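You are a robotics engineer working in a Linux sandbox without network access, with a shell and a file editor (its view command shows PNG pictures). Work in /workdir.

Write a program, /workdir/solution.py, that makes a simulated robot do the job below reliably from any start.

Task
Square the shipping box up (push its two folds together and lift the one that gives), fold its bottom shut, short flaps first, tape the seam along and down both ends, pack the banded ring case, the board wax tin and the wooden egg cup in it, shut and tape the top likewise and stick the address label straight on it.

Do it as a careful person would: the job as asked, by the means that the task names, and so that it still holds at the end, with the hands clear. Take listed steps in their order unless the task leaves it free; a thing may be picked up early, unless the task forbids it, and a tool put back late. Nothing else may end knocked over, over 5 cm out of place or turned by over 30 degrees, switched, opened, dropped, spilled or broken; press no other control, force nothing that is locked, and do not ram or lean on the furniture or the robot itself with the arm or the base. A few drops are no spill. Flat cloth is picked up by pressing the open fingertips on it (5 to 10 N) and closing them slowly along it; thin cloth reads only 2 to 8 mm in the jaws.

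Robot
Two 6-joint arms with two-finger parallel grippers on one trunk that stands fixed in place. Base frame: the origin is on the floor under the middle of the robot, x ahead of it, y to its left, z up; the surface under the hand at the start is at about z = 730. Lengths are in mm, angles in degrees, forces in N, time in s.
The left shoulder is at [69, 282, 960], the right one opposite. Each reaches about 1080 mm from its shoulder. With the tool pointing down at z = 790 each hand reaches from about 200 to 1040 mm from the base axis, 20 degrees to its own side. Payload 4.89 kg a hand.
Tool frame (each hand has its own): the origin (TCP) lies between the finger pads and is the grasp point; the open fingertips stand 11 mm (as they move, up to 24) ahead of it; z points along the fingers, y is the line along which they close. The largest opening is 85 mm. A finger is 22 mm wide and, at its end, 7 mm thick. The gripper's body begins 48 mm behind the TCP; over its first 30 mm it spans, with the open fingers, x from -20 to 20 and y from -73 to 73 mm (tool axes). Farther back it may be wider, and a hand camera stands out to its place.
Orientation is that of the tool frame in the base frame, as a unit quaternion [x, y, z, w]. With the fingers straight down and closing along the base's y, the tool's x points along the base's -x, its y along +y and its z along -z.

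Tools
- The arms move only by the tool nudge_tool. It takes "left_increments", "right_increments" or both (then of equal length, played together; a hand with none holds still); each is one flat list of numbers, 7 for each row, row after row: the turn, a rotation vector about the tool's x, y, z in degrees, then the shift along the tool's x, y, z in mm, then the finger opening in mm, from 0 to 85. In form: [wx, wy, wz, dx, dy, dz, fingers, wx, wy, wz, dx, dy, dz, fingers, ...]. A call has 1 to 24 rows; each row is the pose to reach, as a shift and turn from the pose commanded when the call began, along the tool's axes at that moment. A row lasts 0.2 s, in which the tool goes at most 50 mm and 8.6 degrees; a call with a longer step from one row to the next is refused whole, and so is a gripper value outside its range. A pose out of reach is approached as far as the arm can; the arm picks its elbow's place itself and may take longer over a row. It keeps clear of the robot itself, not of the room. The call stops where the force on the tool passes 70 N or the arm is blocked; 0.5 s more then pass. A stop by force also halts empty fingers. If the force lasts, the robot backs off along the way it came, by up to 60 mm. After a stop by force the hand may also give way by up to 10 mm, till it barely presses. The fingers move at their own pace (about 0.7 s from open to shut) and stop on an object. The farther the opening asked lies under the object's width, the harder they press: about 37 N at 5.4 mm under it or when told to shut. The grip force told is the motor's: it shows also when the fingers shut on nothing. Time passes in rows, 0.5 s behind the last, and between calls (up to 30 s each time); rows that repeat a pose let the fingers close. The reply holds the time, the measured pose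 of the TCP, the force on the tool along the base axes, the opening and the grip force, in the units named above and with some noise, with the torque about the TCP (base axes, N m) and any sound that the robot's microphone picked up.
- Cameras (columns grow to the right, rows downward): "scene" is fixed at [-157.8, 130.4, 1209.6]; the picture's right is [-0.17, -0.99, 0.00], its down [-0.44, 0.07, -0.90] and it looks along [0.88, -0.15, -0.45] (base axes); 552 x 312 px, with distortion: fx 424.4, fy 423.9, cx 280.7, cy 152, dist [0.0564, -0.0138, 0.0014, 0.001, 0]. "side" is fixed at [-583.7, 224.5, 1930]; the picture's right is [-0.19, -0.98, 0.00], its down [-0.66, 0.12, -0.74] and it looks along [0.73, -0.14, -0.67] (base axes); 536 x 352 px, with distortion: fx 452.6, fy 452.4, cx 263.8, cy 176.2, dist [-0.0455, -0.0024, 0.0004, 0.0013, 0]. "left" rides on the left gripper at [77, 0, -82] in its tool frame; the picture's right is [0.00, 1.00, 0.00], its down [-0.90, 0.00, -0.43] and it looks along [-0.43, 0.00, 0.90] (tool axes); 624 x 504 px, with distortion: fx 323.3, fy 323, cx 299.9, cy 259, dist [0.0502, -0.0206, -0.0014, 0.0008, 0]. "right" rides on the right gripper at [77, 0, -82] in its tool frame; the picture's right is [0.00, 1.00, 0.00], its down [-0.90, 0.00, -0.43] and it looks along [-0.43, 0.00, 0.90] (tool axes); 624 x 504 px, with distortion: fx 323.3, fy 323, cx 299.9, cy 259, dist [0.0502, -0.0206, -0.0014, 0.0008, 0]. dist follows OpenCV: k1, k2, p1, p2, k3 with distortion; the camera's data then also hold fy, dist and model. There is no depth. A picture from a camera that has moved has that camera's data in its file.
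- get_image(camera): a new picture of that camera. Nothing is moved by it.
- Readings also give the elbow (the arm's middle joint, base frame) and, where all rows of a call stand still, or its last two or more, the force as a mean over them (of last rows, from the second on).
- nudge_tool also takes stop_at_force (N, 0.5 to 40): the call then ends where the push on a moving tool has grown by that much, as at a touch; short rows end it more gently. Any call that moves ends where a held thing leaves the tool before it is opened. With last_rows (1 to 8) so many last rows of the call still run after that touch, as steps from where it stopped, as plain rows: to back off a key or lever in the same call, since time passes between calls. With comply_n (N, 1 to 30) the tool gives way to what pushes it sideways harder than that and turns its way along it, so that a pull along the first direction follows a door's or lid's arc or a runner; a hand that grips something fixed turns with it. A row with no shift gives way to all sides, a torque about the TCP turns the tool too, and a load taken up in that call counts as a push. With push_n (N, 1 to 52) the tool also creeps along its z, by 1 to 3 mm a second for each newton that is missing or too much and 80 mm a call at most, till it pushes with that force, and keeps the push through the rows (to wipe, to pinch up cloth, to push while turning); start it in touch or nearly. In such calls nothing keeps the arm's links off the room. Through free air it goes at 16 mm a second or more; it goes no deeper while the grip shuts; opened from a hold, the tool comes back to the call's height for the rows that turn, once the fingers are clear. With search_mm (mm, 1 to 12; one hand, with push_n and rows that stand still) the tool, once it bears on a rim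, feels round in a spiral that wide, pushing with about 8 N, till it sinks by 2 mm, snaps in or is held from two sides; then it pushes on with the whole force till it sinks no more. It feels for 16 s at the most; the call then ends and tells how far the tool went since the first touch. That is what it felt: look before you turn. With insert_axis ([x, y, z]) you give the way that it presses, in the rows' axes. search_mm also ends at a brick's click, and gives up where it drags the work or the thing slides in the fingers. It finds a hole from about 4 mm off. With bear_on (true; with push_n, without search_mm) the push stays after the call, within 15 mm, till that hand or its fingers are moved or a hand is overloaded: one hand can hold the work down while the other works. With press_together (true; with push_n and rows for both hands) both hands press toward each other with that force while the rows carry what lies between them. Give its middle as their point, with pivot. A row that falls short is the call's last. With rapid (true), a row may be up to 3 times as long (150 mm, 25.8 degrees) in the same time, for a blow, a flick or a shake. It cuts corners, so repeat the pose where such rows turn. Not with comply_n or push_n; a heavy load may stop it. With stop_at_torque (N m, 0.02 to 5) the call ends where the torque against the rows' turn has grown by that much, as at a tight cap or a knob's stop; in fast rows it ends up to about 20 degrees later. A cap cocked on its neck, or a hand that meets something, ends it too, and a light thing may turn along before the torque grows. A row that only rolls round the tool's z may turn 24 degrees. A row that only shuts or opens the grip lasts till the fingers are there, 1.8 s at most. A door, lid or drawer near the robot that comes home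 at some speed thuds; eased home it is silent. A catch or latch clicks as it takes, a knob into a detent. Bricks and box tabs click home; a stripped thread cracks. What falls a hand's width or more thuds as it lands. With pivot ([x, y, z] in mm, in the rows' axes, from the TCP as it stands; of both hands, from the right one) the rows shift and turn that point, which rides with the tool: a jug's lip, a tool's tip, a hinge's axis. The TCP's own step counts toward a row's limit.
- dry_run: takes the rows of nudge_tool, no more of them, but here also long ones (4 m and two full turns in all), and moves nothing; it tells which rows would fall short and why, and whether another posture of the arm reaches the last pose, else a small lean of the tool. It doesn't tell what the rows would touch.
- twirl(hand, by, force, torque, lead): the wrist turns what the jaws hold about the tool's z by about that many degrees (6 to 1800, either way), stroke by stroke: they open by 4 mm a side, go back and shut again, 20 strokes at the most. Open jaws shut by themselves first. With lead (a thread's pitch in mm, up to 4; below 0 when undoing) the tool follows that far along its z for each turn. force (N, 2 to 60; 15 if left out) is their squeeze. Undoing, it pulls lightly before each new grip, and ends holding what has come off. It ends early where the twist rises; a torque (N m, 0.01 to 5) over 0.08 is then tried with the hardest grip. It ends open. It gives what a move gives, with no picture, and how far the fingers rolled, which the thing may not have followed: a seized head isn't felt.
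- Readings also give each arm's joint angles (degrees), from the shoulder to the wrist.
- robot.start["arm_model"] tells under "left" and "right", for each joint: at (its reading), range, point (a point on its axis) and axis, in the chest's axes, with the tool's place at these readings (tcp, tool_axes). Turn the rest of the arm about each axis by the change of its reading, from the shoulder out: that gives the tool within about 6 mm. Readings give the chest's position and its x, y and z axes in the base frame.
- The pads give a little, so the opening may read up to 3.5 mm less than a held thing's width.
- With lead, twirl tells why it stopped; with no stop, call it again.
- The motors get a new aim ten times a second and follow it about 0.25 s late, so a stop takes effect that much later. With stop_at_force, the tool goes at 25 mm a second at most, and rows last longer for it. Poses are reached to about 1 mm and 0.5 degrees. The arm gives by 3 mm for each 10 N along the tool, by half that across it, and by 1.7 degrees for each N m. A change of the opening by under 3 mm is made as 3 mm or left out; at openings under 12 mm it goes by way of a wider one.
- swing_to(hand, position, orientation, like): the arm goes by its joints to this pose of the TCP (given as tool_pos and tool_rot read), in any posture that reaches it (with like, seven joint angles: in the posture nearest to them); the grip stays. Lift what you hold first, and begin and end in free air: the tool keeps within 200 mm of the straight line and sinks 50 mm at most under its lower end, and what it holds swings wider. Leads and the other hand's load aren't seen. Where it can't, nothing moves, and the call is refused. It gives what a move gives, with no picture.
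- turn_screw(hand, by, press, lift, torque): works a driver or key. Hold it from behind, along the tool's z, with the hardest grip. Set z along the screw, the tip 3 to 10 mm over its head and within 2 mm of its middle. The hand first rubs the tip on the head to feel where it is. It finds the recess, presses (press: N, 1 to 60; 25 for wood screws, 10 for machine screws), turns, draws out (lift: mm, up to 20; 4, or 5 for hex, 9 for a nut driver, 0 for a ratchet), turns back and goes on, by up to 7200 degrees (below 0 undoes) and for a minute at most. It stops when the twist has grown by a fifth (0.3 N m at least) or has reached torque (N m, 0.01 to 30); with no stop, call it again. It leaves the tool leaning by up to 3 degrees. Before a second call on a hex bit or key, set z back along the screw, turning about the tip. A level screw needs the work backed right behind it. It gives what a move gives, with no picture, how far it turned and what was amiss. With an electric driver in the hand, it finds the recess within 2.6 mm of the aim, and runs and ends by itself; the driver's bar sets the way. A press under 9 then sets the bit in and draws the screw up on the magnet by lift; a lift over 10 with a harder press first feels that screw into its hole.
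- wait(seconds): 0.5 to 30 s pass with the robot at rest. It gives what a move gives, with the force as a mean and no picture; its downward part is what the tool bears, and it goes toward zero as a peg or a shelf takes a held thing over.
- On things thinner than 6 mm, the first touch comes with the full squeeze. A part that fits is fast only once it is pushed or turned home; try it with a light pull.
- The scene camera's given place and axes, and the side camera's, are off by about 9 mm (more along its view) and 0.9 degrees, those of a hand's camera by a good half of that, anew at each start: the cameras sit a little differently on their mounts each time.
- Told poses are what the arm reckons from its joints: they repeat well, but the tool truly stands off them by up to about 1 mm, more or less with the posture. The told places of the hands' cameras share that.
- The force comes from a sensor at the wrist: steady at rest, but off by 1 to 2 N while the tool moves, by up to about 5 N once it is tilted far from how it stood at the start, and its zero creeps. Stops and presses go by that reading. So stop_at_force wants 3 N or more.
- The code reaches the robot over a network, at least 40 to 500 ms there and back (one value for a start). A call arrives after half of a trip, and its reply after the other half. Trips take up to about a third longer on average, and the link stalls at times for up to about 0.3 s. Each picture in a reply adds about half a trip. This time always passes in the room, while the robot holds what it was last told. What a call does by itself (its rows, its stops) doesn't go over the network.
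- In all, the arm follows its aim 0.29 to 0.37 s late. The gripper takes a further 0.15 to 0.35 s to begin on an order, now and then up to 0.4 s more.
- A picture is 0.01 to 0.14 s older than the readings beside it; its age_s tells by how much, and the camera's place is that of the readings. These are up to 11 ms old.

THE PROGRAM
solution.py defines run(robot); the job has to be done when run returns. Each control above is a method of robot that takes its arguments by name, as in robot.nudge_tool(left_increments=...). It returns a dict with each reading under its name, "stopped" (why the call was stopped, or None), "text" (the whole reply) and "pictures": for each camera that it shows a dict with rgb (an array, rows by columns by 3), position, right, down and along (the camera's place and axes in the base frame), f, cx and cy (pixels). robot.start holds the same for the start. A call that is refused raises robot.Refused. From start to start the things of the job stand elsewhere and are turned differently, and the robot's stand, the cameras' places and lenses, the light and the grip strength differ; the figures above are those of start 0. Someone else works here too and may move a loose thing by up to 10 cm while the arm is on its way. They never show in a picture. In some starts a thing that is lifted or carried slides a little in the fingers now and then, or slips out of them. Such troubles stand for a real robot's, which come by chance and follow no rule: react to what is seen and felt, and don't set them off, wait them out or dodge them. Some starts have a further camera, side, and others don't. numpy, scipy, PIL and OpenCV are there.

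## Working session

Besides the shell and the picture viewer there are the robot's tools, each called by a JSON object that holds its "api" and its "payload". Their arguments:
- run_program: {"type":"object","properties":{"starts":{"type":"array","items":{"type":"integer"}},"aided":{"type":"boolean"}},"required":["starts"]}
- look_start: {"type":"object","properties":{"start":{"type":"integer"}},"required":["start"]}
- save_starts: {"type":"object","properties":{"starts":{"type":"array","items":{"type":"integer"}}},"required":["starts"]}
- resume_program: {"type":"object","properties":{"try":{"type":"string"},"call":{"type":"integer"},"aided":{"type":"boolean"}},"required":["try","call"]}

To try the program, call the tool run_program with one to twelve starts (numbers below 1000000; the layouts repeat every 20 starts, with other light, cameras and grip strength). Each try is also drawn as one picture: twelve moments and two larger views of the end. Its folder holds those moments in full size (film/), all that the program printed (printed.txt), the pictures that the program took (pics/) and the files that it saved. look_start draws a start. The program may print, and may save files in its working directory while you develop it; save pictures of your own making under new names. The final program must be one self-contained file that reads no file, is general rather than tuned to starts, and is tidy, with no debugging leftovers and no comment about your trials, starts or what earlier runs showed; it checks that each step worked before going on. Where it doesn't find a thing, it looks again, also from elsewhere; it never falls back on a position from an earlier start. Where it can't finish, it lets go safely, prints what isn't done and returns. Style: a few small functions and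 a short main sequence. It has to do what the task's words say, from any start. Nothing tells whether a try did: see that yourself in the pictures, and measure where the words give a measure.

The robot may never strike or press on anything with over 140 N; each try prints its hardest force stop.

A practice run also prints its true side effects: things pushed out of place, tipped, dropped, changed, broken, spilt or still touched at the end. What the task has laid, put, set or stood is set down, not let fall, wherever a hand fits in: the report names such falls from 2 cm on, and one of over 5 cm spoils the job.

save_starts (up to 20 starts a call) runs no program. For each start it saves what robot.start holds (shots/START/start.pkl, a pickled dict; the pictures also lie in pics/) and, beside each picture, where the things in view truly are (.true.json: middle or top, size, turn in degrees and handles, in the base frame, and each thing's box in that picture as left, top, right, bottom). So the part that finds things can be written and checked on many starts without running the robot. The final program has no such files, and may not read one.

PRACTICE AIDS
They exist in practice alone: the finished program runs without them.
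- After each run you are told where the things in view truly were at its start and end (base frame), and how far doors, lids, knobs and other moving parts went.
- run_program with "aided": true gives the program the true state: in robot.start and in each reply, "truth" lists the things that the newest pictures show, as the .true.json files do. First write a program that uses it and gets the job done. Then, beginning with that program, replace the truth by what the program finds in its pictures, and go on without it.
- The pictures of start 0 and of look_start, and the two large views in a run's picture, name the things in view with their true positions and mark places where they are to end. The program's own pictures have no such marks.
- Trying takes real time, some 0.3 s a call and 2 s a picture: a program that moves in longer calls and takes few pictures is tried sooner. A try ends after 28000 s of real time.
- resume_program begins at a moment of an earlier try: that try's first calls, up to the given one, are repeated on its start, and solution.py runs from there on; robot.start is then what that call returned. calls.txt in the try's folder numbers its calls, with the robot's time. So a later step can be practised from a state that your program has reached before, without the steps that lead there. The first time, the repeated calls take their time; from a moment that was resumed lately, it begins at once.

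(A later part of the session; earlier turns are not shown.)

```bash
cd /workdir; cat dev/p2.py
```

```text
# ---------------------------------------------------------------- vision

def oblong(x0, x1, y0, y1):
    return np.array([x0 + 1j * y0, x1 + 1j * y0, x1 + 1j * y1, x0 + 1j * y1, x0 + 1j * y0])


def ring(radius, centre=0j):
    return centre + radius * np.exp(2j * np.pi * np.arange(33) / 32)


# How well logarithmic colours match, from 0 to 1 once clipped.
TINTS = {
    "green": lambda r, g, b: (2 * g - r - b) / 0.08,
    "brown": lambda r, g, b: np.minimum((r - b - 0.1) / 0.15, (0.45 - r + g) / 0.1),
    "red": lambda r, g, b: (r - g - 0.12) / 0.15,
    "pale": lambda r, g, b: np.minimum((g - 4.4) / 0.4, (0.45 - r + b) / 0.15),
}

# Per shape: the outline's height in the thing's frame, how far to search in degrees,
# the tint inside its first line, and the lines as complex numbers.
SHAPES = {
    "bench": (0, 20, "green", [np.array([-400 + 250j, -400, 400, 400 + 250j])]),
    "flat box": (11, 180, "brown", [np.array([-157 - 108.5j, -30 - 108.5j, -30 - 112j, 158 - 112j, 158 + 112j, -30 + 112j,
                                              -30 + 108.5j, -157 + 108.5j, -157 - 108.5j]),
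                                    *[oblong(-32.5, -28, y, y + 62) for y in (-107, 45)] * 2]),
    "lying box": (68, 30, "brown", [oblong(-94, 94, -112, 112)]),
    "half shut box": (68, 30, "brown", [oblong(-94, 94, -112, 46)]),
    "open box": (110, 30, "brown", [oblong(-97, 97, -67, 67)]),
    "shut box": (47, 20, "brown", [oblong(-97, 97, -68.5, 68.5)]),
    "ring case": (38, 90, "brown", [oblong(-12.5, 12.5, -25, 25), oblong(-38, 38, -25, 25)]),
    "wax tin": (29, 0, "pale", [ring(28)]),
    "egg cup": (41, 0, "red", [ring(23), ring(20.5)]),
    "label": (76, 50, "pale", [oblong(-80, 80, -31, 31)]),
    "tape gun": (50, 180, "red", [ring(37, 35 + 8.5j), ring(54, 35 + 8.5j), *[oblong(-153, -21, -30, -9)] * 2]),
    "hub": (55, 0, "red", [ring(37), ring(54)]),
}
FOUND, LIKELY = 0.42, 0.33  # least scores: in a search, and where the thing is expected
EYE = np.array([77.0, 0.0, -82.0])


def mount(offsets):
    T = shift(*offsets[:3])
    T[:3, :3] = Rotation.from_rotvec(offsets[3:], degrees=True).as_matrix()
    return T


class Shot:
    """A hand camera's picture; `offsets` is that camera's mounting error."""

    def __init__(self, picture, hand_pose, opening, offsets):
        self.rgb, self.offsets = picture["rgb"], offsets
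        self.told = shift(*picture["position"])
        self.told[:3, :3] = Rotation.from_matrix(np.column_stack([picture[k] for k in ("right", "down", "along")])).as_matrix()
        self.lens = np.array([[picture["f"], 0, picture["cx"]], [0, picture.get("fy", picture["f"]), picture["cy"]], [0, 0, 1]])
        self.dist = np.array(picture.get("dist", np.zeros(5)), float)
        self.glare = np.log(np.percentile(self.rgb[..., 0], 99.9) + 10) - 0.07  # from here on, red is washed out
        self.clear = np.ones(self.rgb.shape[:2], np.float32)
        for s in (-1, 1):
            finger = [(x, s * y, z) for x in (-16, 16) for y, z in (
                (opening / 2 - 4, 3 + fingertips(opening)), (opening / 2 + 12, 3 + fingertips(opening)), (opening / 2 + 38, -22),
                (opening / 2 - 6, -30), (0, -48), (75, -48))]
            cv2.fillConvexPoly(self.clear, cv2.convexHull(self.pixels(apply(hand_pose, finger)).astype(np.int32)), 0)

    def pixels(self, points):
        p = apply(inv(self.told @ mount(self.offsets)), points)
        x, y = (np.clip(p[..., i] / np.maximum(p[..., 2], 1), -1.5, 1.5) for i in (0, 1))
        (k1, k2, p1, p2, k3), r = self.dist, x * x + y * y
        gain = 1 + r * (k1 + r * (k2 + r * k3))
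        x, y = x * gain + 2 * p1 * x * y + p2 * (r + 2 * x * x), y * gain + 2 * p2 * x * y + p1 * (r + 2 * y * y)
        return np.stack([x, y], -1) * self.lens.diagonal()[:2] + self.lens[:2, 2]

    def rays(self, pixels):
        xy = cv2.undistortPoints(np.float64(pixels)[:, None], self.lens, self.dist)[:, 0]
        rays = np.column_stack([xy, np.ones(len(xy))])
        return rays / np.linalg.norm(rays, axis=1, keepdims=True)

    def colours(self, frame, xs, ys):
        """Logarithmic colours on a grid in a frame's plane, and where the picture shows them."""
        x, y = np.meshgrid(xs, ys)
        uv = self.pixels(apply(frame, np.stack([x, y, 0 * x], -1))).astype(np.float32)
        rgb = cv2.remap(self.rgb, uv, None, cv2.INTER_LINEAR, borderMode=cv2.BORDER_REPLICATE)
        return np.log(rgb + np.float32(10)), cv2.remap(self.clear, uv, None, cv2.INTER_NEAREST)


def calibrate(shots):
    """Sets a camera's mounting error so that the rays to features that two pictures share meet."""
    sift, seen, pairs = cv2.SIFT_create(contrastThreshold=0.008), [], []
    for shot in shots:
        keys, marks = sift.detectAndCompute(cv2.cvtColor(shot.rgb, cv2.COLOR_RGB2GRAY), np.uint8(shot.clear))
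        seen.append((shot.told, shot.rays(np.array([k.pt for k in keys]) - 0.25), marks))
    for (A, u, a), (B, v, b) in combinations(seen, 2):
        same = [m for m, other in cv2.BFMatcher().knnMatch(a, b, k=2) if m.distance < 0.8 * other.distance]
        pairs.append((A, u[[m.queryIdx for m in same]], B, v[[m.trainIdx for m in same]]))

    def misses(offsets):
        result = [offsets * [0.06, 0.06, 0.06, 0.6, 0.6, 0.6]]
        for A, u, B, v in pairs:
            A, B = A @ mount(offsets), B @ mount(offsets)
            u, v, base = u @ A[:3, :3].T, v @ B[:3, :3].T, B[:3, 3] - A[:3, 3]
            normal = np.cross(u, v)
            spread = np.hypot(np.linalg.norm(np.cross(base, u), axis=1), np.linalg.norm(np.cross(base, v), axis=1))
            result.append(shots[0].lens[0, 0] * (normal @ base) / np.maximum(spread, 20))
        return np.concatenate(result)

    offsets = shots[0].offsets
    for scale in (4, 1.5, 0.5):
        offsets[:] = least_squares(misses, offsets, loss="arctan", f_scale=scale).x


def features(shots, frame, xs, ys, tint, blur):
    """Edge directions (as doubled angles) and match of tint on a grid, as a mean over the pictures."""
    total, count = 0.0, 0.0
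    for shot in shots:
        colours, clear = shot.colours(frame, xs, ys)
        colours = cv2.GaussianBlur(colours, None, blur)
        gx, gy = (cv2.Sobel(colours, -1, *d) * blur / 8 for d in ((1, 0), (0, 1)))
        power = (gx * gx + gy * gy).mean(-1)
        scale = power + 0.025 * np.sqrt(power) + 1e-9
        match = np.clip(TINTS[tint](*cv2.split(colours)), colours[..., 0] > shot.glare, 1)
        total = total + clear[..., None] * np.dstack([(gx * gx - gy * gy).mean(-1) / scale, 2 * (gx * gy).mean(-1) / scale, match - 1])
        count = count + clear[..., None]
    return total / np.maximum(count, 1)


def template(lines, yaw, grain, half):
    """What `features` should show of an outline turned by yaw."""
    lines = [line * np.exp(1j * np.radians(yaw)) / grain + half * (1 + 1j) for line in lines]
    edges = np.zeros((2 * half + 1,) * 2, complex)
    for a, b in (pair for line in lines for pair in zip(line, line[1:])):
        points = np.linspace(a, b, int(abs(b - a)) + 2)
        np.add.at(edges, (np.int32(points.imag + 0.5), np.int32(points.real + 0.5)), -(b - a) ** 2 / abs(b - a) / len(points))
    inside = cv2.fillPoly(np.zeros(edges.shape), [np.int32(np.column_stack([lines[0].real, lines[0].imag]) + 0.5)], 1)
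    inside -= cv2.erode(inside, np.ones((int(50 / grain),) * 2), borderValue=0)
    edges /= sum(np.abs(np.diff(line)).sum() for line in lines)
    return np.float32(np.dstack([edges.real, edges.imag, 0.4 * inside / inside.sum()]))


def match(name, shots, guess, reach, skew=0.0):
    """The best pose for a shape within `reach` mm of a guess, and its score up to 1."""
    height, swing, tint, lines = SHAPES[name]
    lines = [line - sin(skew) * line.imag for line in lines]
    size = max(np.abs(line).max() for line in lines)
    grain = max(1.0, size / 200)
    xs, ys = (np.arange(-r - size - 20, r + size + 21, grain) for r in np.broadcast_to(reach, 2))
    blur = 1.6 if name == "open box" else 1.0  # its rim shows the corrugation
    field = features(shots, guess @ shift(z=height), xs, ys, tint, blur)
    origin, yaw = np.array([xs[0], ys[0]]), 0.0
    for pool in (4, 2, 1)[0 if size > 100 else 1:]:
        half, step = int(size / grain / pool) + 2, np.degrees(grain * pool / size)
        view = cv2.resize(field, None, fx=1 / pool, fy=1 / pool, interpolation=cv2.INTER_AREA)
        scores = ((cv2.minMaxLoc(cv2.matchTemplate(view, template(lines, a, grain * pool, half), cv2.TM_CCORR))[1::2], a)
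                  for a in yaw + step * np.arange(-(swing // step), swing // step + 1))
        (score, corner), yaw = max(scores)
        centre = (np.array(corner) + half + 0.5) * pool - 0.5
        position, swing = origin + centre * grain, min(swing, 2 * step)
        low = np.maximum(np.int32(centre) - (half + 3) * pool, 0)
        high = low + 2 * (half + 3) * pool + 1
        field, origin = field[low[1]:high[1], low[0]:high[0]], origin + low * grain
    return guess @ place(*position, 0, yaw), score


def overhead(eye, side, lean=-14.0):
    """Tool pose that puts the hand's camera at a point, looking about straight down."""
    T = tool((0, 0, 0), lean, side)
    return shift(*(eye - apply(T, EYE))) @ T


class Bot(Arms):
    """The arms, their cameras, and where things were last seen."""

    def __init__(self, robot):
        super().__init__(robot)
        self.offsets = {h: np.zeros(6) for h in HANDS}
        self.places = {}
        self.skew = 0.0  # how far the box's end walls stand off square, seen from above

    def shot(self, hand):
        self.reply = {**self.reply, **self.robot.get_image(camera=hand)}
        return Shot(self.reply["pictures"][hand], self.pose(hand), self.width(hand), self.offsets[hand])

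    def look(self, hand, target, offset):
        """Brings a camera to an offset from a point and aims it there, turned as suits the arm."""
        eye, now = np.add(target, offset), joints(hand, self.aim[hand])
        sight = place(*eye, np.degrees(np.arctan2(offset[1], offset[0]))) @ turn("y", np.degrees(np.arccos(unit(offset)[2])) + 180)
        views = [raised(hand, sight @ turn("z", roll) @ turn("y", 14) @ shift(*-EYE), 0) for roll in range(0, 360, 20)]
        self.fly(opening=85, **{hand: max(views, key=lambda T: 10 * min(margin(hand, T), 10) - np.abs(joints(hand, T) - now).max()
                                          - np.linalg.norm(apply(T, EYE) - eye))})

    def look_down(self, hand, frame):
        self.look(hand, frame[:3, 3], (0, 0, max(360, 1130 - frame[2, 3])))

    def see(self, name, hand, guess, reach=110, least=FOUND):
        """A shape's pose in a new picture, or None."""
        pose, score = match(name, [self.shot(hand)], guess, reach, self.skew if "box" in name else 0.0)
        return pose if score > least else None

    def locate(self, name, hand):
        """Finds a thing again: from where the hand is, from above its last place, or along the bench."""
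        guess = self.places[name]
        pose = self.see(name, hand, guess)
        spots = [apply(self.places["bench"], (x, 180, 0))[:2] for x in (-260, 0, 260)]
        spots = [p for p in spots if np.linalg.norm(p - self.pose(other(hand))[:2, 3]) > 250]
        for x, y in [guess[:2, 3]] + sorted(spots, key=lambda p: np.linalg.norm(p - guess[:2, 3])):
            if pose is None:
                spot = place(x, y, guess[2, 3], yaw_of(guess))
                self.look_down(hand, spot)
                pose = self.see(name, hand, spot, 220)
        if pose is None:
            raise Trouble(f"the {name} was not found")
        self.places[name] = pose
        return pose

    def find(self, name, hand):
        """Finds a thing from above."""
        self.look_down(hand, self.places[name])
        return self.locate(name, hand)
```

```bash
cd /workdir; sed -n 1,380p dev/p3.py
```

```text
# ---------------------------------------------------------------- finding room

# Blocks that a thing fills in its frame: from x, to x, from y, to y, top.
BLOCKS = {
    "bench": [(-400, 400, 390, 600, 60), (-400, 400, 415, 600, 130), (-400, 400, 450, 600, 200), (-400, 400, 485, 600, 265)],
    "flat box": [(-160, 160, -112, 112, 11)],
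    "open box": [(-99, 99, -69, 69, 112)],
    "ring case": [(-38, 38, -25, 25, 37)],
    "wax tin": [(-26, 26, -26, 26, 28)],
    "egg cup": [(-22, 22, -22, 22, 40)],
    "label": [(-57, 62, -60, 60, 76), (-80, 80, -31, 31, 76)],
    "tape gun": [(-154, -20, -30, -9, 43), (-12, 82, -40, 57, 57), (82, 154, -63, -10, 57)],
}
WORK = shift(6, 106)  # on the bench: where the flat box is squared up


def gap(points, frame, blocks):
    """The least distance from points to blocks."""
    p = apply(inv(frame), points)
    return min(np.linalg.norm(np.maximum(0, np.maximum((x0, y0, -200) - p, p - (x1, y1, top))), axis=-1).min()
               for x0, x1, y0, y1, top in blocks)


def clearance(bot, points, apart_from):
    """The least distance from points to the things on the bench."""
    return min(gap(points, T, BLOCKS[name]) for name, T in bot.places.items() if name in BLOCKS and name != apart_from)


def hull(T, opening):
    """Points on the gripper and its camera."""
    side = np.linspace((opening / 2 + 8, fingertips(opening)), (opening / 2 + 12, -12), 3).tolist()
    side += np.linspace((opening / 2 + 35, -28), (62 + 0.12 * opening, -80), 3).tolist()
    points = [(x, s * y, z) for x, s, (y, z) in product((-12, 0, 12), (-1, 1), side)]
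    return apply(T, points + [(x, y, -86) for x, y in product((-58, 65, 98), (-20, 20))])


def ease(bot, hand, T, opening, apart_from=None):
    """How freely a hand can take a pose: the least of its clearance and thrice its joints' margin."""
    wrist = [link[:3, 3] for link in links(hand, joints(hand, T))[:3]] + [apply(T, (0, 0, -150))]
    return min(3 * margin(hand, T), clearance(bot, hull(T, opening), apart_from), clearance(bot, wrist, apart_from) - 55)


def station(bot):
    """Where the box is shut and packed: near the bench's edge, and turned so that the arms pass each other."""
    bench = bot.places["bench"]
    return bench @ place(-75 - 1.4 * max(0.0, bench[0, 3] - 660), 98, 0, 12)


def work_room(bot, point):
    """How far a point is from the space that the box and the hands need before packing."""
    work = bot.places["bench"] @ WORK
    flat = bot.places.get("flat box", work)
    sweep = [shift(*s * (work - flat)[:3, 3]) @ flat for s in np.linspace(0, 1, 5)]
    return min(np.linalg.norm(point - work[:3, 3]) - 205,
               np.linalg.norm(point - station(bot)[:3, 3]) - 150,
               gap(point, bot.places["tape gun"], [(-110, -20, -88, 49, 0)]),
               *(gap(point, T, BLOCKS["flat box"]) for T in sweep))


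def survey(bot):
    """Calibrates the hand cameras and finds the bench and everything on it."""
    views = {"left": [((560, 130, 1130), 180, -8), ((580, 60, 1130), 100, -25), ((500, 140, 1130), 260, -25), ((440, 90, 1130), 170, 8)],
             "right": [((700, -230, 1130), 180, -5), ((710, -300, 1130), 100, -25), ((620, -90, 1130), 260, -25), ((560, -150, 1130), 200, 10)]}
    bot.rest(*HANDS)
    shots = []
    for hand in HANDS:
        for view in views[hand]:
            bot.fly(**{hand: overhead(*view)})
            shots.append(bot.shot(hand))
        calibrate(shots[-len(views[hand]):])
        bot.rest(hand)
    bench, score = match("bench", shots, place(600, -200, TABLE, -45), 250)
    if score < 0.25:
        raise Trouble("the bench was not found")
    bot.places["bench"] = bench
    areas = {"flat box": (place(0, 200, 0), (250, 180)), "label": (place(-250, 300, 0, 90), 150),
             "tape gun": (place(280, 250, 0, 100), 140), **{name: (place(0, 210, 0), (380, 190)) for name in GOODS}}
    for name, (middle, reach) in areas.items():
        bot.places[name], score = match(name, shots, bench @ middle, reach)
        if score < FOUND:
            hand = "left" if bot.places[name][1, 3] > 0 else "right"
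            bot.locate(name, hand)
            bot.rest(hand)


# ---------------------------------------------------------------- the goods

# Width in the jaws, height, radius, the hand that packs it, its lean, and the grip's pose in the box.
# The jaws go in along the box and tilted, as the gripper is as wide as the opening.
GOODS = {
    "ring case": (50, 37, 45, "right", -19, place(44, -7, 13.6, -50) @ turn("x", 13)),
    "wax tin": (56, 28, 28, "left", -20, place(-45, 27, 22.3, 117) @ turn("x", 13)),
    "egg cup": (46, 40, 23, "left", -13, place(-24, -34, 5, -105)),
}


def best_grip(bot, name, packing):
    """The roomiest way to take a thing: its merit, the hand, the jaws' bearing and lean, and the width."""
    width, height, _, hand, lean, _ = GOODS[name]
    ways = [(side, width) for side in range(0, 360, 180 if name == "ring case" else 15)]
    if name == "ring case" and not packing:
        ways += [(90, 76), (270, 76)]
    grips = []
    for hand, lean, (side, width) in product([hand] if packing else HANDS, [lean] if packing else (-20, 0, 15), ways):
        T = bot.places[name] @ tool((0, 0, height - 12), lean, side, width)
        merit = min(15, *(ease(bot, hand, shift(z=z) @ T, min(85, width + 20), name) for z in (0, 110)))
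        grips.append((merit + min(margin(hand, T), 60) / 30 - abs(joints(hand, T)[5]) / 100 - width / 20, hand, side, lean, width))
    return max(grips)


def pick(bot, name, packing):
    """Takes a thing up; returns the hand, the tool's pose relative to the thing's foot, and the width."""
    for _ in range(6):
        _, hand, side, lean, width = best_grip(bot, name, packing)
        grip = tool((0, 0, GOODS[name][1] - 12), lean, 0, width)
        expected = bot.places[name]
        bot.rest(other(hand))
        bot.fly(opening=width + 20, **{hand: raised(hand, shift(z=150) @ expected @ turn("z", side) @ grip, 0)})
        found = bot.locate(name, hand)
        T = found @ turn("z", side) @ grip
        if max(apart(found, expected)) > 8 or apart(bot.aim[hand], T)[0] > 200:
            continue
        bot.move(**{hand: shift(z=50) @ T}, step=25)
        if not bot.move(**{hand: T}, step=6, touch=8) and bot.grasp(hand, width, 4):
            bot.move(**{hand: shift(z=60) @ T}, step=12)
            if bot.holds(hand):
                return hand, grip, width
        bot.jaws(hand, width + 20)
    raise Trouble(f"the {name} could not be taken")


def put(bot, hand, goal, height, depth):
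    """Sets a thing down at a tool pose, feeling its way for the last `depth` mm; tells whether it got there.

    If something is in the way, it goes back to where it was taken.
    """
    for T in (goal, shift(z=-60) @ bot.aim[hand]):
        bot.fly(height, step=30, **{hand: shift(z=depth) @ T})
        if not bot.holds(hand):
            return False
        bot.move(**{hand: shift(z=-1) @ T}, step=5, touch=5)
        if (bot.pose(hand) - T)[2, 3] < 25:
            bot.jaws(hand, bot.load[hand] + 6)
            bot.move(**{hand: shift(z=depth) @ T}, step=10)
            return T is goal
    raise Trouble("there is no room to set a thing down")


def park(bot, name):
    """Moves a thing to a free spot, where it is out of the way and easy to take."""
    bench, (_, _, radius, packer, *_) = bot.places["bench"], GOODS[name]
    spots = [apply(bench, (x, y, 0)) for x in range(-385 + radius, 386 - radius, 15) for y in range(15 + radius, 380, 15)]
    spots.sort(key=lambda p: apply(inv(bench), p) @ (0.02, 0.03, 0)
               - min(clearance(bot, p, name) - radius, work_room(bot, p) - radius + 25, 45))
    for _ in range(4):
        hand, grip, width = pick(bot, name, packing=False)
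        spot = next(p for p in spots if min(margin(h, tool(p + (0, 0, 130), 10, 180)) for h in (hand, packer)) > 0)
        T = max((place(*spot, yaw) @ grip for yaw in range(0, 360, 15)),
                key=lambda T: min(ease(bot, hand, T, width + 10, name), 20) - apart(T, bot.aim[hand])[1] / 30)
        if put(bot, hand, T, 880, 35):
            bot.places[name] = T @ inv(grip) @ turn("z", 90 if width == 76 else 0)
        bot.move(**{hand: raised(hand, bot.aim[hand], 900)})
        if np.linalg.norm(bot.locate(name, hand)[:3, 3] - spot) < 20:
            return
    raise Trouble(f"the {name} could not be moved out of the way")


def make_room(bot):
    """Moves goods that lie where the box will be worked on, the easiest to take first; tells whether there were any."""
    names = [name for name in GOODS if work_room(bot, bot.places[name][:3, 3]) < GOODS[name][2] + 5]
    crowded = bool(names)
    while names:
        names.sort(key=lambda name: best_grip(bot, name, False)[0])
        park(bot, names.pop())
    return crowded


def inside(bot, name, hand):
    """Whether a thing lies at its place in the box."""
    box = bot.places["open box"]
    goal = box @ shift(z=-47) @ GOODS[name][5]
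    bot.look_down(hand, goal)
    return match(name, [bot.shot(hand)], place(*goal[:2, 3], TABLE + 7, yaw_of(goal)), 35)[1] > 0.3


def pack(bot):
    for name, (*_, hand, _, goal) in GOODS.items():
        for _ in range(4):
            if best_grip(bot, name, True)[0] < 3:
                park(bot, name)
            bot.rest(other(hand))
            box = bot.find("open box", hand)
            grip = pick(bot, name, packing=True)[1]
            if put(bot, hand, box @ shift(z=-47) @ goal @ grip, 950, 165) and inside(bot, name, hand):
                del bot.places[name]
                break
            bot.locate(name, hand)
        else:
            raise Trouble(f"the {name} did not get into the box")


# ---------------------------------------------------------------- setting the box up

def drag_flat(bot, flat, goal):
    """Slides the flat box under the right hand's fingertips."""
    T = tool(flat[:3, 3] + (0, 0, 11), 0, 180, 85)
    bot.fly(opening=85, right=shift(z=25) @ T)
    bot.move(right=shift(z=-5) @ T, step=5)
    T = shift(*1.06 * (goal - flat)[:3, 3]) @ T
    bot.move(right=[shift(z=-5) @ T, shift(z=30) @ T], step=10)


def turn_flat(bot, flat, angle):
    """Turns the flat box between the fingertips, by as much of the angle as the arms can go."""
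    first, last = (-140, -30) if angle > 0 else (-30, -140)
    quarter = min(range(0, 360, 90), key=lambda a: np.sign(angle) * (yaw_of(flat) + a - first) % 360)
    frame, half = flat @ turn("z", quarter), 111 if quarter % 180 else 159
    angle = np.sign(angle) * min(abs(angle), abs(last - yaw_of(frame)))
    beside = lambda off, z: tool((half + off, 0, z), 0, 0, 85, edge=-11)
    bot.fly(opening=85, **ends(frame, beside(10, 40)))
    bot.move(step=6, **ends(frame, beside(10, 3), beside(1.5, 3)))
    frames = [frame @ turn("z", a) for a in np.linspace(0, angle, 12)]
    bot.move(step=12, swing=5, **{h: [ends(F, beside(1.5, 3))[h][0] for F in frames] for h in HANDS})
    bot.move(step=12, **ends(frames[-1], beside(10, 3), beside(10, 40)))


def align_flat(bot):
    """Brings the flat box to the work place, its bottom flaps toward the bench's edge."""
    goal = bot.places["bench"] @ WORK
    for _ in range(12):
        bot.rest("left")
        flat = bot.find("flat box", "right")
        angle = wrap(yaw_of(goal) - yaw_of(flat))
        if make_room(bot):
            continue
        if apart(flat, goal)[0] > 12:
            drag_flat(bot, flat, goal)
            bot.places["flat box"] = place(*goal[:3, 3], yaw_of(flat))
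        elif abs(angle) > 6:
            turn_flat(bot, flat, angle)
        else:
            return flat
    raise Trouble("the flat box could not be lined up")


def raise_fold(bot, flat, push):
    """Pushes the folds together, `push` mm further than they yield, and swings the right one up."""
    left = lambda x, z=2, lean=0: flat @ tool((x, 0, z), lean, 180, 40)
    right = lambda x, z: flat @ tool((x, 0, z), 0, 0, 40)
    bot.fly(opening=40, left=left(-180, 40), right=right(180, 40))
    bot.move(step=6, left=[left(-180), left(-174)], right=[right(180, 2.5), right(174, 2.5)])
    arc = [(0, 1), (4, 1), (7, 0.9), (12, 0.65), (20, 0.45), (30, 0.3), (40, 0.15)]
    bot.move(step=2.5, left=[left(-174 + share * push / 2) for _, share in arc],
             right=[right(37 + 130 * cos(a) - share * push / 2, max(2.5, 130 * sin(a) - 3 - 0.2 * a)) for a, share in arc])
    if np.linalg.norm(bot.feel("right")) > 28:
        bot.move(step=3, left=left(-174), right=[right(150, 65), right(175, 2.5)])
        return False
    bot.move(left=left(-173, 6, 22), swing=4)
    bot.move(step=8, right=[right(37 + 130 * cos(a), 130 * sin(a) - 15) for a in range(45, 96, 10)] + [right(75, 120), right(200, 90)])
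    bot.move(step=20, left=left(-200, 100, 22))
    return True


def overfold(bot, flat):
    """Holds the lowest flap down and folds the walls on as far as they go, so that they spring back to square."""
    pin = lambda y, z: flat @ tool((-105, y, z), 60, -90, roll=180)
    wall = lambda a: flat @ tool((41 + 120 * cos(a) + 3 * sin(a), 0, 120 * sin(a) + 3 - 3 * cos(a)) if a >= 100
                                 else (45 + 130 * cos(a), 0, 130 * sin(a) - 10), 0, 0, 70)
    beside = {"left": flat @ tool((-230, -70, 130), 22, 180), "right": flat @ tool((200, 0, 150), 0, 0, 70)}
    bot.fly(880, opening=70, right=beside["right"])
    bot.fly(880, opening=0, left=[beside["left"], pin(-170, 80), pin(-150, 40), pin(-98, 20)])
    if not bot.move(left=pin(-98, -3), step=2, touch=5):
        raise Trouble("the lowest flap was not felt")
    bot.move(left=shift(z=-3) @ bot.aim["left"])
    bot.move(step=20, right=flat @ tool((180, 0, 75), 0, 0, 70))
    bot.move(step=12, right=[wall(a) for a in range(35, 126, 5)])
    folded = bot.move(step=2, touch=5, right=[wall(a) for a in range(130, 146, 5)])
    bot.move(step=12, right=[wall(a) for a in range(125, 69, -5)] + [beside["right"]])
    bot.move(step=12, left=[pin(-98, 15), pin(-150, 40)])
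    bot.move(left=[pin(-170, 80), beside["left"]])
    bot.rest("left")
    return folded


def find_opened(bot, flat):
    """Finds the opened box by its upper wall; returns its frame as a flat box, or None, and how far its walls lean."""
    bot.look_down("right", flat @ shift(-45, 0, 70))
    shots = [bot.shot("right")]
    (top, score), lean = max(((match("lying box", shots, flat @ shift(130 * sin(a) - 65, 0, 130 * cos(a) - 64), 110), a)
                              for a in (7, 30, 45)), key=lambda found: found[0][1])
    return top @ shift(65 - 130 * sin(lean), 0, 64 - 130 * cos(lean)) if score > LIKELY else None, lean


def square_up(bot):
    for push in (30, 33, 36, 38, 40):
        flat = align_flat(bot)
        for _ in range(3 if raise_fold(bot, flat, push) else 0):
            folded = overfold(bot, flat)
            flat, lean = find_opened(bot, flat)
            if flat is None:
                break
            if folded and lean < 20:
                del bot.places["flat box"]
                bot.places["lying box"] = flat @ shift(-57, 0, 66)
                return
    raise Trouble("the box could not be squared up")


def clamp(box, lean, *gaps, z=0.0):
    """Waypoints with the fingertips these gaps off the two end walls."""
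    return ends(shift(z=z) @ box @ turn("x", lean), *(tool((98.5 + g, 0, 0), 26, 0, 50, edge=-11) for g in gaps))


def take_box(bot, box, lean):
    """Brings the hands down at the box's ends and together; tells whether it is felt between them."""
    bot.fly(opening=50, **clamp(box, lean, 30, z=90))
    if not bot.move(step=5, touch=12, **clamp(box, lean, 30)):
        loose = bot.feel("left") - bot.feel("right")
        for squeeze in (2, 4, 6):
            bot.move(step=6, **clamp(box, lean, -squeeze))
            if abs((bot.feel("left") - bot.feel("right") - loose) @ box[:3, 0]) > 10:
                return True
        bot.move(step=6, **clamp(box, lean, 30))
    return False


def carry(bot, name, lean, way):
    """Takes the box through the poses of a way and lets go at the last; if it is not felt, finds it anew instead."""
    box = bot.places[name]
    if not take_box(bot, box, lean):
        bot.rest(*HANDS)
        bot.find(name, "right")
        return False
    hold = {h: inv(box) @ bot.aim[h] for h in HANDS}
    try:
        bot.move(step=15, swing=6, **{h: [T @ hold[h] for T in finely(box, *way[:-1], shift(z=12) @ way[-1])] for h in HANDS})
    except Trouble:
        bot.lower(*HANDS)
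        raise
    bot.move(step=4, **{h: way[-1] @ hold[h] for h in HANDS})
    bot.move(step=6, **{h: way[-1] @ inv(box) @ p[0] for h, p in clamp(box, lean, 30).items()})
    bot.places[name] = way[-1]
    return True


def tip_over(bot, name, new_name, height):
    """Tips the box a quarter turn about its long axis, the near side going up; its middle ends at that height."""
    def merit(*poses):
        return min(30, *(ease(bot, h, T, 50) for pose in poses for h, p in clamp(pose, 55, 0, 30).items() for T in p))

    way = lambda spot: [spot @ shift(z=z) @ turn("x", -a) for z, a in ((140, 0), (140, 45), (140, 90), (height, 90))]
    spots = [place(*apply(bot.places["bench"], (x, y, 0)), yaw)
             for x, y, yaw in product(range(-105, 71, 35), (100, 78), (-52, -60, -68, -76))]
    goal = max(spots, key=lambda spot: merit(*way(spot)) - abs(yaw_of(spot) + 64) / 10 - apart(spot, bot.places[name])[0] / 100)
    for _ in range(5):
        box = bot.places[name]
        start = max([box] + [spot @ shift(z=box[2, 3] - TABLE) for spot in spots],
                    key=lambda T: merit(T, shift(z=90) @ T, *finely(T, way(goal)[0])) + 10 * (T is box) - apart(T, goal)[0] / 100)
        if start is not box:
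            carry(bot, name, 0, [shift(z=12) @ box, start])
        elif carry(bot, name, 55, [shift(z=25) @ box, *way(goal)]):
            bot.places[new_name] = bot.places.pop(name) @ turn("x", 90)
            return
    raise Trouble("the box could not be tipped over")


def line_up(bot):
    """Sets the open box down at the station."""
    for _ in range(4):
        box = bot.places["open box"]
        if carry(bot, "open box", 0, [shift(z=12) @ box, station(bot) @ shift(z=box[2, 3] - TABLE + 2)]):
            bot.places["open box"][2, 3] = box[2, 3]
            bot.rest("left")
            bot.find("open box", "right")
            return
    raise Trouble("the box could not be lined up")


def stand_bottom_up(bot):
    bot.skew = -2.6
```

```bash
cd /workdir; sed -n 381,800p dev/p3.py
```

```text
    tip_over(bot, "lying box", "open box", 111.5)
    line_up(bot)


def turn_upright(bot):
    bot.skew = -bot.skew
    tip_over(bot, "shut box", "half shut box", 68.5)
    tip_over(bot, "half shut box", "open box", 49)
    bot.places["open box"][2, 3] = TABLE + 47
    line_up(bot)


# ---------------------------------------------------------------- flaps

def flap_point(hinge, angle, radius, off):
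    """A point off the outer face of a flap folded in by an angle, as its distance from the middle and its height."""
    return hinge[0] - radius * sin(angle) + off * cos(angle), hinge[1] + radius * cos(angle) + off * sin(angle)


def fold_short_flaps(bot, box):
    """Creases both short flaps well past level, then centres the box again."""
    def finger(angle, off=0):
        lean = min(35, 20 + angle / 6)
        x, z = flap_point((97, 42), angle, 42, off + 1.5 + 11 * abs(cos(angle + lean)))
        return tool((x, 0, z), lean)

    bot.fly(opening=0, **ends(box, finger(0, 25)))
    bot.move(step=8, **ends(box, *map(finger, (*range(0, 129, 8), *range(110, 29, -20))), finger(0, 25)))
    bot.move(opening=50, **clamp(box, 0, 25))
    bot.move(step=6, **clamp(box, 0, -2, -2, 25))


def far_flap(box, angle, off=0):
    """The left hand's pose on the far long flap; once that is level, the hand lies on the near one as well."""
    y, z = flap_point((67, 45.5), angle, 40, off + 1.5)
    return box @ tool((45, 25 - y, z), 15, 0, 50, edge=11)


def hold_shut(bot, box, first):
    """Folds the far long flap on from a first angle, and holds both long flaps down."""
    bot.fly(box[2, 3] + 200, opening=50, left=shift(z=70) @ far_flap(box, first, 15))
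    bot.move(left=far_flap(box, first, 15), step=15)
    free = bot.feel("left")
    bot.move(left=[far_flap(box, a) for a in range(first, 91, 5)] + [shift(z=-11) @ far_flap(box, 90)], step=6)
    if not 10 < (bot.feel("left") - free)[2] < 40:
        raise Trouble("the long flaps were not felt to lie flat")


def fold_long_flaps(bot, box):
    """Folds the long flaps over the short ones and leaves the left hand holding both down."""
    def near(angle, z):
        y, height = flap_point((67, 45.5), angle, np.interp(angle, (20, 55, 90), (65, 64, 48)),
                               1.5 + 11 * max(0, -cos(angle + min(35, 12 + 0.46 * angle))))
        return box @ tool((-45, y, height + z), min(35, 12 + 0.46 * angle), 90)

    over_short = lambda z: box @ tool((0, -32, z), 5, -90, 85)
    bot.opening["left"] = 85
    bot.fly(box[2, 3] + 165, left=over_short(170), right=near(0, 40))
    bot.move(opening=0, right=near(0, 10))
    if not bot.move(right=near(0, -10), step=2, touch=4):
        raise Trouble("the edge of the long flap was not felt")
    bot.move(right=shift(z=-3) @ bot.aim["right"])
    bot.move(left=over_short(80), step=20)
    bot.move(left=over_short(18), step=8)
    bot.move(right=[near(a, np.interp(a, (0, 30, 65, 90), (-4, -2.5, -2.5, -5))) for a in range(0, 91, 5)], step=6)
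    bot.move(left=over_short(150), step=15)
    hold_shut(bot, box, 0)
    bot.move(right=[shift(z=15) @ bot.aim["right"], box @ shift(-60, 100, 100) @ inv(box) @ bot.aim["right"]], step=15)


# ---------------------------------------------------------------- tape

def handle_grip(back=0, lean=50, roll=180):
    """The tool's pose on the gun's handle, `back` mm from its top."""
    return tool((-50 - back, -19.5, 30), lean, 180, roll=roll) @ shift(z=fingertips(0))


GUN_GRIP = handle_grip()
GUN_CORNERS = [p for x0, x1, y0, y1, top in BLOCKS["tape gun"] for p in product((x0, x1), (y0, y1), (0, top))]
# The tool's pose relative to the roller's middle, with the gun upright and travelling along x.
ROLLER_GRIP = np.array([[0, -1, 0, 0], [0, 0, 1, 0], [-1, 0, 0, 0], [0, 0, 0, 1.0]]) @ shift(-141.5, 50.5, -27) @ GUN_GRIP


def hub_shift(bot, gun):
    """How far the gun's hub lies off its place at that pose of the gun, as a shift in the gun's frame, or None."""
    expected = gun @ shift(35, 8.5)
    seen = bot.see("hub", "right", expected, 50)
    return None if seen is None else inv(expected) @ seen


def gun_is_at(bot, gun):
    moved = hub_shift(bot, gun)
    return moved is not None and np.linalg.norm(moved[:3, 3]) < 6


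def grip_gun(bot, gun, grip):
    """Closes the right hand on the handle, if the gun still lies there; tells whether it holds it."""
    bot.fly(880, opening=50, right=[raised("right", shift(z=z) @ gun @ grip, 0) for z in (130, 45)])
    if grip is GUN_GRIP and not gun_is_at(bot, gun):
        return False
    return not bot.move(right=gun @ grip, step=6, touch=10) and bot.grasp("right", 25, 25)


def leave_gun(bot):
    bot.jaws("right", 50)
    bot.move(right=raised("right", shift(z=80) @ bot.aim["right"], 0), step=20)


def drag_gun(bot, gun):
    """Slides the gun toward the robot under fingertips pressed on its hub."""
    finger = lambda x, z: shift(*apply(gun, (35, 8.5, 56))) @ tool((x, 0, z), 45, 180)
    bot.fly(880, opening=0, right=finger(22, 25))
    if bot.move(right=finger(22, -10), step=3, touch=6):
        T = shift(z=-2) @ bot.aim["right"]
        bot.move(right=[T, shift(-90) @ T, shift(-90, 0, 40) @ T], step=8)


def move_gun(bot, gun, goal):
    """Moves the lying gun toward a pose, as far as one grip lets the arm go; by the handle's end it is only slid."""
    def feasible(back, lean, roll):
        grip, lift = handle_grip(back, lean, roll), shift(z=0 if back else 48)
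        way = [gun] + [lift @ blend(gun, goal, s) for s in np.linspace(0, 1, 18)]
        way = list(takewhile(lambda G: ease(bot, "right", G @ grip, 50, "tape gun") > 0, way))
        return len(way) - back / 100 - abs(lean - 25) / 1000, grip, way

    _, grip, way = max((feasible(*g) for g in product((0, 20, 40, 60), range(-25, 51, 25), (0, 180))), key=lambda f: f[0])
    if len(way) < 3:
        drag_gun(bot, gun)
    elif grip_gun(bot, gun, grip) and not bot.move(right=[G @ grip for G in way], step=15):
        bot.places["tape gun"] = place(*way[-1][:2, 3], TABLE, yaw_of(way[-1]))
        bot.move(right=bot.places["tape gun"] @ grip, step=4, touch=8)
    leave_gun(bot)


def take_gun(bot):
    """Takes the gun by the top of its handle, first drawing it nearer if that is out of reach."""
    for _ in range(8):
        gun = bot.find("tape gun", "right")
        if margin("right", gun @ GUN_GRIP) < 0:
            move_gun(bot, gun, shift(-14) @ gun)
        elif grip_gun(bot, gun, GUN_GRIP):
            return
        else:
            leave_gun(bot)
    raise Trouble("the tape gun could not be taken")


def tip_gun(bot, held):
    """If the gun that fell from a pose stands on its edge, tips it over so that the hub is up again."""
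    for bearing in np.degrees(np.arctan2(held[1, 2], held[0, 2])) + np.array([20, 60, -20]):
        spot = place(*held[:2, 3], TABLE + 54, bearing)
        bot.look("right", spot[:3, 3], spot[:3, :3] @ (220, 0, 250))
        shots = [bot.shot("right")]
        hub, score = max((match("hub", shots, spot @ turn("z", a) @ shift(x) @ turn("y", 90), (6, 170))
                          for a, x in product(range(-45, 46, 15), range(-130, 51, 6))), key=lambda found: found[1])
        if score > FOUND:
            finger = lambda x, z: hub @ turn("y", -90) @ tool((x, 0, z), 15)
            bot.fly(opening=0, right=[finger(90, 130), finger(85, 28)])
            bot.move(right=[finger(66, 28), finger(40, 48), finger(15, 53), finger(-20, 50)], step=4)
            bot.places["tape gun"] = place(*hub[:2, 3], TABLE)
            return


def retrieve_gun(bot):
    """Brings the gun back to its place after it has slipped out of the hand."""
    home, held = bot.places["tape gun"], bot.pose("right") @ inv(GUN_GRIP)
    leave_gun(bot)
    bot.places["tape gun"] = place(*held[:2, 3], TABLE)
    bot.look_down("right", bot.places["tape gun"])
    if bot.see("tape gun", "right", bot.places["tape gun"], 220) is None:
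        tip_gun(bot, held)
    for _ in range(5):
        gun = bot.find("tape gun", "right")
        if max(apart(gun, home)) < 12:
            return
        move_gun(bot, gun, home)
    raise Trouble("the tape gun could not be put back")


class Roller:
    """Guides the gun's roller round the box; a place is (x, z, lean of the gun, lean of the face's normal)."""

    def __init__(self, bot, box):
        self.bot, self.box, self.grip, self.out, self.zero = bot, box, ROLLER_GRIP, 0.0, np.zeros(3)

    def pose(self, x, z, lean, normal, force=0.0):
        """The tool pose that presses with a force, allowing for the give of the arm and the grip."""
        push = force * np.array([sin(normal - 7), cos(normal - 7)])
        along, across = np.array([sin(lean - 9), cos(lean - 9)]), np.array([cos(lean - 9), -sin(lean - 9)])
        dx, dz = self.out * np.array([sin(normal), cos(normal)]) - 0.4 * (push @ along) * along - 1.6 * (push @ across) * across
        return self.box @ shift(x, 0, z) @ turn("z", self.bot.skew * abs(sin(normal))) @ shift(dx, -3, dz) @ turn("y", lean) @ self.grip

    def roll(self, force, *places, step=4.0):
        self.bot.move(right=[self.pose(*p, force) for p in places], step=step, swing=4)

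    def land(self, force, x, z, lean, normal):
        """Comes down on a face until the force is felt; returns the tool's pose in the box's frame."""
        give = 0.4 + 1.2 * sin(normal - lean + 9) ** 2
        for wanted in [3.0] + [force] * 6:
            self.roll(wanted, (x, z, lean, normal), step=3)
            excess = (self.bot.feel("right") - self.zero) @ self.box[:3, :3] @ (sin(normal), 0, cos(normal)) - wanted
            self.out += give * np.clip(excess, -6, 6)
            if wanted == force and abs(excess) < 1.2:
                return inv(self.box) @ self.bot.pose("right")
        raise Trouble("the roller did not find the box")


def gun_way(bot, box):
    """Poses of the gun from its place to upright before the box's first end, all just clear of the goods."""
    gun, spot = bot.places["tape gun"], box @ place(-320, 20, 0, -90)
    way = finely(gun, spot, spot @ turn("x", -90) @ turn("z", 35), Roller(bot, box).pose(-170, 0, -25, -90) @ inv(GUN_GRIP))
    return [shift(z=TABLE + 48 - apply(G, GUN_CORNERS)[:, 2].min()) @ G for G in [gun] + way]


def return_gun(bot, box, *first):
    """Lays the gun back where it was taken, by way of some first tool poses and however it has slid in the jaws."""
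    if bot.holds("right"):
        slid = hub_shift(bot, bot.pose("right") @ inv(GUN_GRIP))
        grip = GUN_GRIP if slid is None else inv(slid) @ GUN_GRIP
        way = [T @ inv(GUN_GRIP) for T in first] + gun_way(bot, box)[::-1]
        if not bot.move(right=[G @ grip for G in way], step=25):
            bot.move(right=bot.places["tape gun"] @ grip, step=4, touch=8)
    if bot.holds("right"):
        leave_gun(bot)
    else:
        retrieve_gun(bot)


def fetch_gun(bot, roller):
    """Brings the gun before the box's first end; if it has slipped on the way, takes it anew."""
    for _ in range(5):
        take_gun(bot)
        bot.move(right=[G @ GUN_GRIP for G in gun_way(bot, roller.box)] + [roller.pose(-145, -12, -25, -90)], step=20)
        if bot.holds("right") and gun_is_at(bot, bot.pose("right") @ inv(GUN_GRIP)):
            roller.zero = bot.feel("right")
            return
        return_gun(bot, roller.box)
    raise Trouble("the tape gun keeps slipping")


def lay_tape(bot, box):
    """Rolls one strip up the first end, along the seam and down the other end, and cuts it off."""
    roller = Roller(bot, box)
    aside = lambda z: box @ tool((0, -56, z), 40, -90, 85, edge=11)
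    fetch_gun(bot, roller)
    at_wall = roller.land(7, -110.5, -12, -25, -90)
    roller.roll(7, (-110.5, 42, -25, -90), *[(-97.5 + 13 * sin(a), 45 + 14 * cos(a), 5 + a / 3, a) for a in range(-90, -9, 10)])
    roller.out = 0.0
    on_top = roller.land(10, -94, 59, 8, 0)
    roller.roll(10, (-70, 59, 8, 0))
    bot.move(left=shift(z=10) @ bot.aim["left"], step=4)
    bot.move(left=[shift(z=20) @ bot.aim["left"], aside(75)], opening=85, step=20)
    bot.move(left=aside(37), step=5)
    roller.roll(10, (20, 59, 8, 0), (94, 59, 30, 0), step=7)
    # The two touches tell how long the gun is in the hand and where the box stands along its length.
    roller.grip, roller.out = shift(z=(on_top @ inv(roller.grip))[2, 3] - 59) @ roller.grip, 0.0
    roller.box = box @ shift((at_wall @ inv(roller.grip))[0, 3] + 110.5)
    roller.roll(4, *[(97.5 + 13 * sin(a), 45.5 + 13.5 * cos(a), 30 + 0.37 * a, a) for a in range(10, 91, 10)])
    roller.land(7, 110.5, 41, 63, 90)
    roller.roll(7, (110.5, -12, 63, 90))
    roller.roll(0, (135, -12, 63, 90), (225, -12, 55, 90), step=7)
    bot.move(left=[aside(60), aside(90)], step=10)
    bot.move(left=box @ tool((170, -130, 110), 35, -60, 85), step=20)
    bot.rest("left")
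    return_gun(bot, box, *(Roller(bot, box).pose(x, 110, lean, 0) for x, lean in ((225, 40), (-170, -20))))


def taped(bot, box):
    """Whether tape shows all along the seam and well down both ends: it is more orange than the card beside it."""
    def contrast(shot, frame, xs):
        ys = np.arange(-60.0, 61, 2)
        colours = shot.colours(frame, xs, ys)[0]
        orange = colours[..., 0] - colours[..., 2]
        return orange[abs(ys) < 10].mean(0) - orange[abs(ys) > 42].mean(0) + 0.15 * (colours[..., 0].mean(0) > shot.glare)

    seam, legs = [], []
    for hand, end in (("right", -1), ("left", 1)):
        bot.look(hand, apply(box, (98 * end, 0, 15)), box[:3, :3] @ (170 * end, 60, 175))
        shot = bot.shot(hand)
        seam.append(contrast(shot, box @ shift(z=47), np.arange(-85.0, 86, 10)))
        legs.append(contrast(shot, box @ shift(98.5 * end) @ turn("y", -90), np.arange(8.0, 41, 8)))
    bot.rest("left")
    return min(np.max(seam, 0).min(), np.min(legs)) > 0.15


def seal(bot):
    """Shuts the upper end of the box and tapes it."""
    bot.rest("left")
    box = bot.find("open box", "right") @ turn("z", 180)
    del bot.places["open box"]
    fold_short_flaps(bot, box)
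    fold_long_flaps(bot, box)
    for _ in range(3):
        bot.look("right", box[:3, 3], box[:3, :3] @ (-170, 60, 300))
        box = bot.see("shut box", "right", box, 40, LIKELY)
        if box is None:
            raise Trouble("the flaps do not look shut")
        lay_tape(bot, box)
        if taped(bot, box):
            bot.places["shut box"] = box @ turn("z", 180)
            bot.find("shut box", "right")
            return
        hold_shut(bot, box, 45)
    raise Trouble("the tape did not hold")


# ---------------------------------------------------------------- label

def peel_label(bot):
    """Pinches the label's free end and peels it off the feeder."""
    tab = lambda x, z: bot.places["label"] @ tool((x, 0, 75 + z), 50, 180, 0, 90)
    for _ in range(3):
        bot.look_down("left", bot.places["label"] @ shift(-70))
        bot.locate("label", "left")
        bot.fly(opening=40, left=[tab(-140, 110), tab(-100, 32)])
        bot.move(left=tab(-64, 6), step=8)
        bot.move(left=tab(-64, 6), opening=0)
        bot.move(left=tab(-52, 35), step=3)
        bot.move(left=[tab(-26, 96), tab(-40, 190)], step=8)
        if bot.see("label", "left", bot.places["label"], 20) is None:
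            return
    raise Trouble("the label did not come off the feeder")


def stick_label(bot):
    """Lays the label along the far top flap, beside the seam, and presses it on."""
    top = bot.find("shut box", "right") @ shift(0, 32, 47)
    bot.rest("right")
    peel_label(bot)
    held = lambda x, z: top @ tool((x, 0, z), 50, 180, 0, 90)
    press = lambda x, z: top @ tool((x, 0, z), 15, 0, 36, edge=-11)
    bot.move(left=held(15, 170), step=20, swing=5)
    bot.move(left=[held(16, 135), held(16, 126)] + [held(80 - 144 * cos(a), 144 * sin(a)) for a in (52, 42, 32, 22, 12, 3)], step=5)
    bot.fly(opening=36, right=press(68, 30))
    bot.move(right=[press(x, z) for x in (68, 40, 12) for z in (10, -4, -4, -4, 10)][:-1], step=5)
    bot.move(left=held(-64, 7), opening=20)
    bot.move(left=held(-91, 16), step=3)
    bot.move(left=[held(-150, 100), held(-200, 200)], opening=85)
    bot.move(right=[press(12, 12)] + [press(x, z) for x in (-15, -42, -70) for z in (12, -4, -4, -4, 12)], step=6)
    bot.rest("left")
    bot.look_down("right", top @ shift(z=-60))
    label = bot.see("label", "right", top @ shift(z=-76), 30)
    if label is None or abs(wrap(yaw_of(label) - yaw_of(top))) > 6:
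        raise Trouble("the label does not lie straight")


# ---------------------------------------------------------------- the job

def let_go(bot):
    """Sets down what the hands hold and takes them clear."""
    bot.aim = {h: bot.pose(h) for h in HANDS}
    with suppress(Trouble, bot.robot.Refused):
        if bot.load:
            bot.lower(*bot.load)
        for h in list(bot.load):
            bot.jaws(h, bot.width(h) + 8)
    with suppress(Trouble, bot.robot.Refused):
        bot.move(step=8, **{h: raised(h, bot.aim[h] @ shift(z=-50), 0) for h in HANDS})
    for h in HANDS:
        with suppress(Trouble, bot.robot.Refused):
            bot.rest(h)


STEPS = [
    ("find the things", survey),
    ("square the box up", square_up),
    ("stand it bottom up", stand_bottom_up),
    ("shut and tape its bottom", seal),
    ("turn it upright", turn_upright),
    ("pack the goods", pack),
    ("shut and tape its top", seal),
    ("stick the label on", stick_label),
]


def run(robot):
    bot = Bot(robot)
    for done, (_, step) in enumerate(STEPS):
        try:
            step(bot)
        except (Trouble, robot.Refused) as trouble:
            let_go(bot)
            print(f"Stopped: {trouble}. Not done: {', '.join(name for name, _ in STEPS[done:])}.")
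            return
    bot.rest(*HANDS)
    print("The box is packed, taped and labelled.")
```

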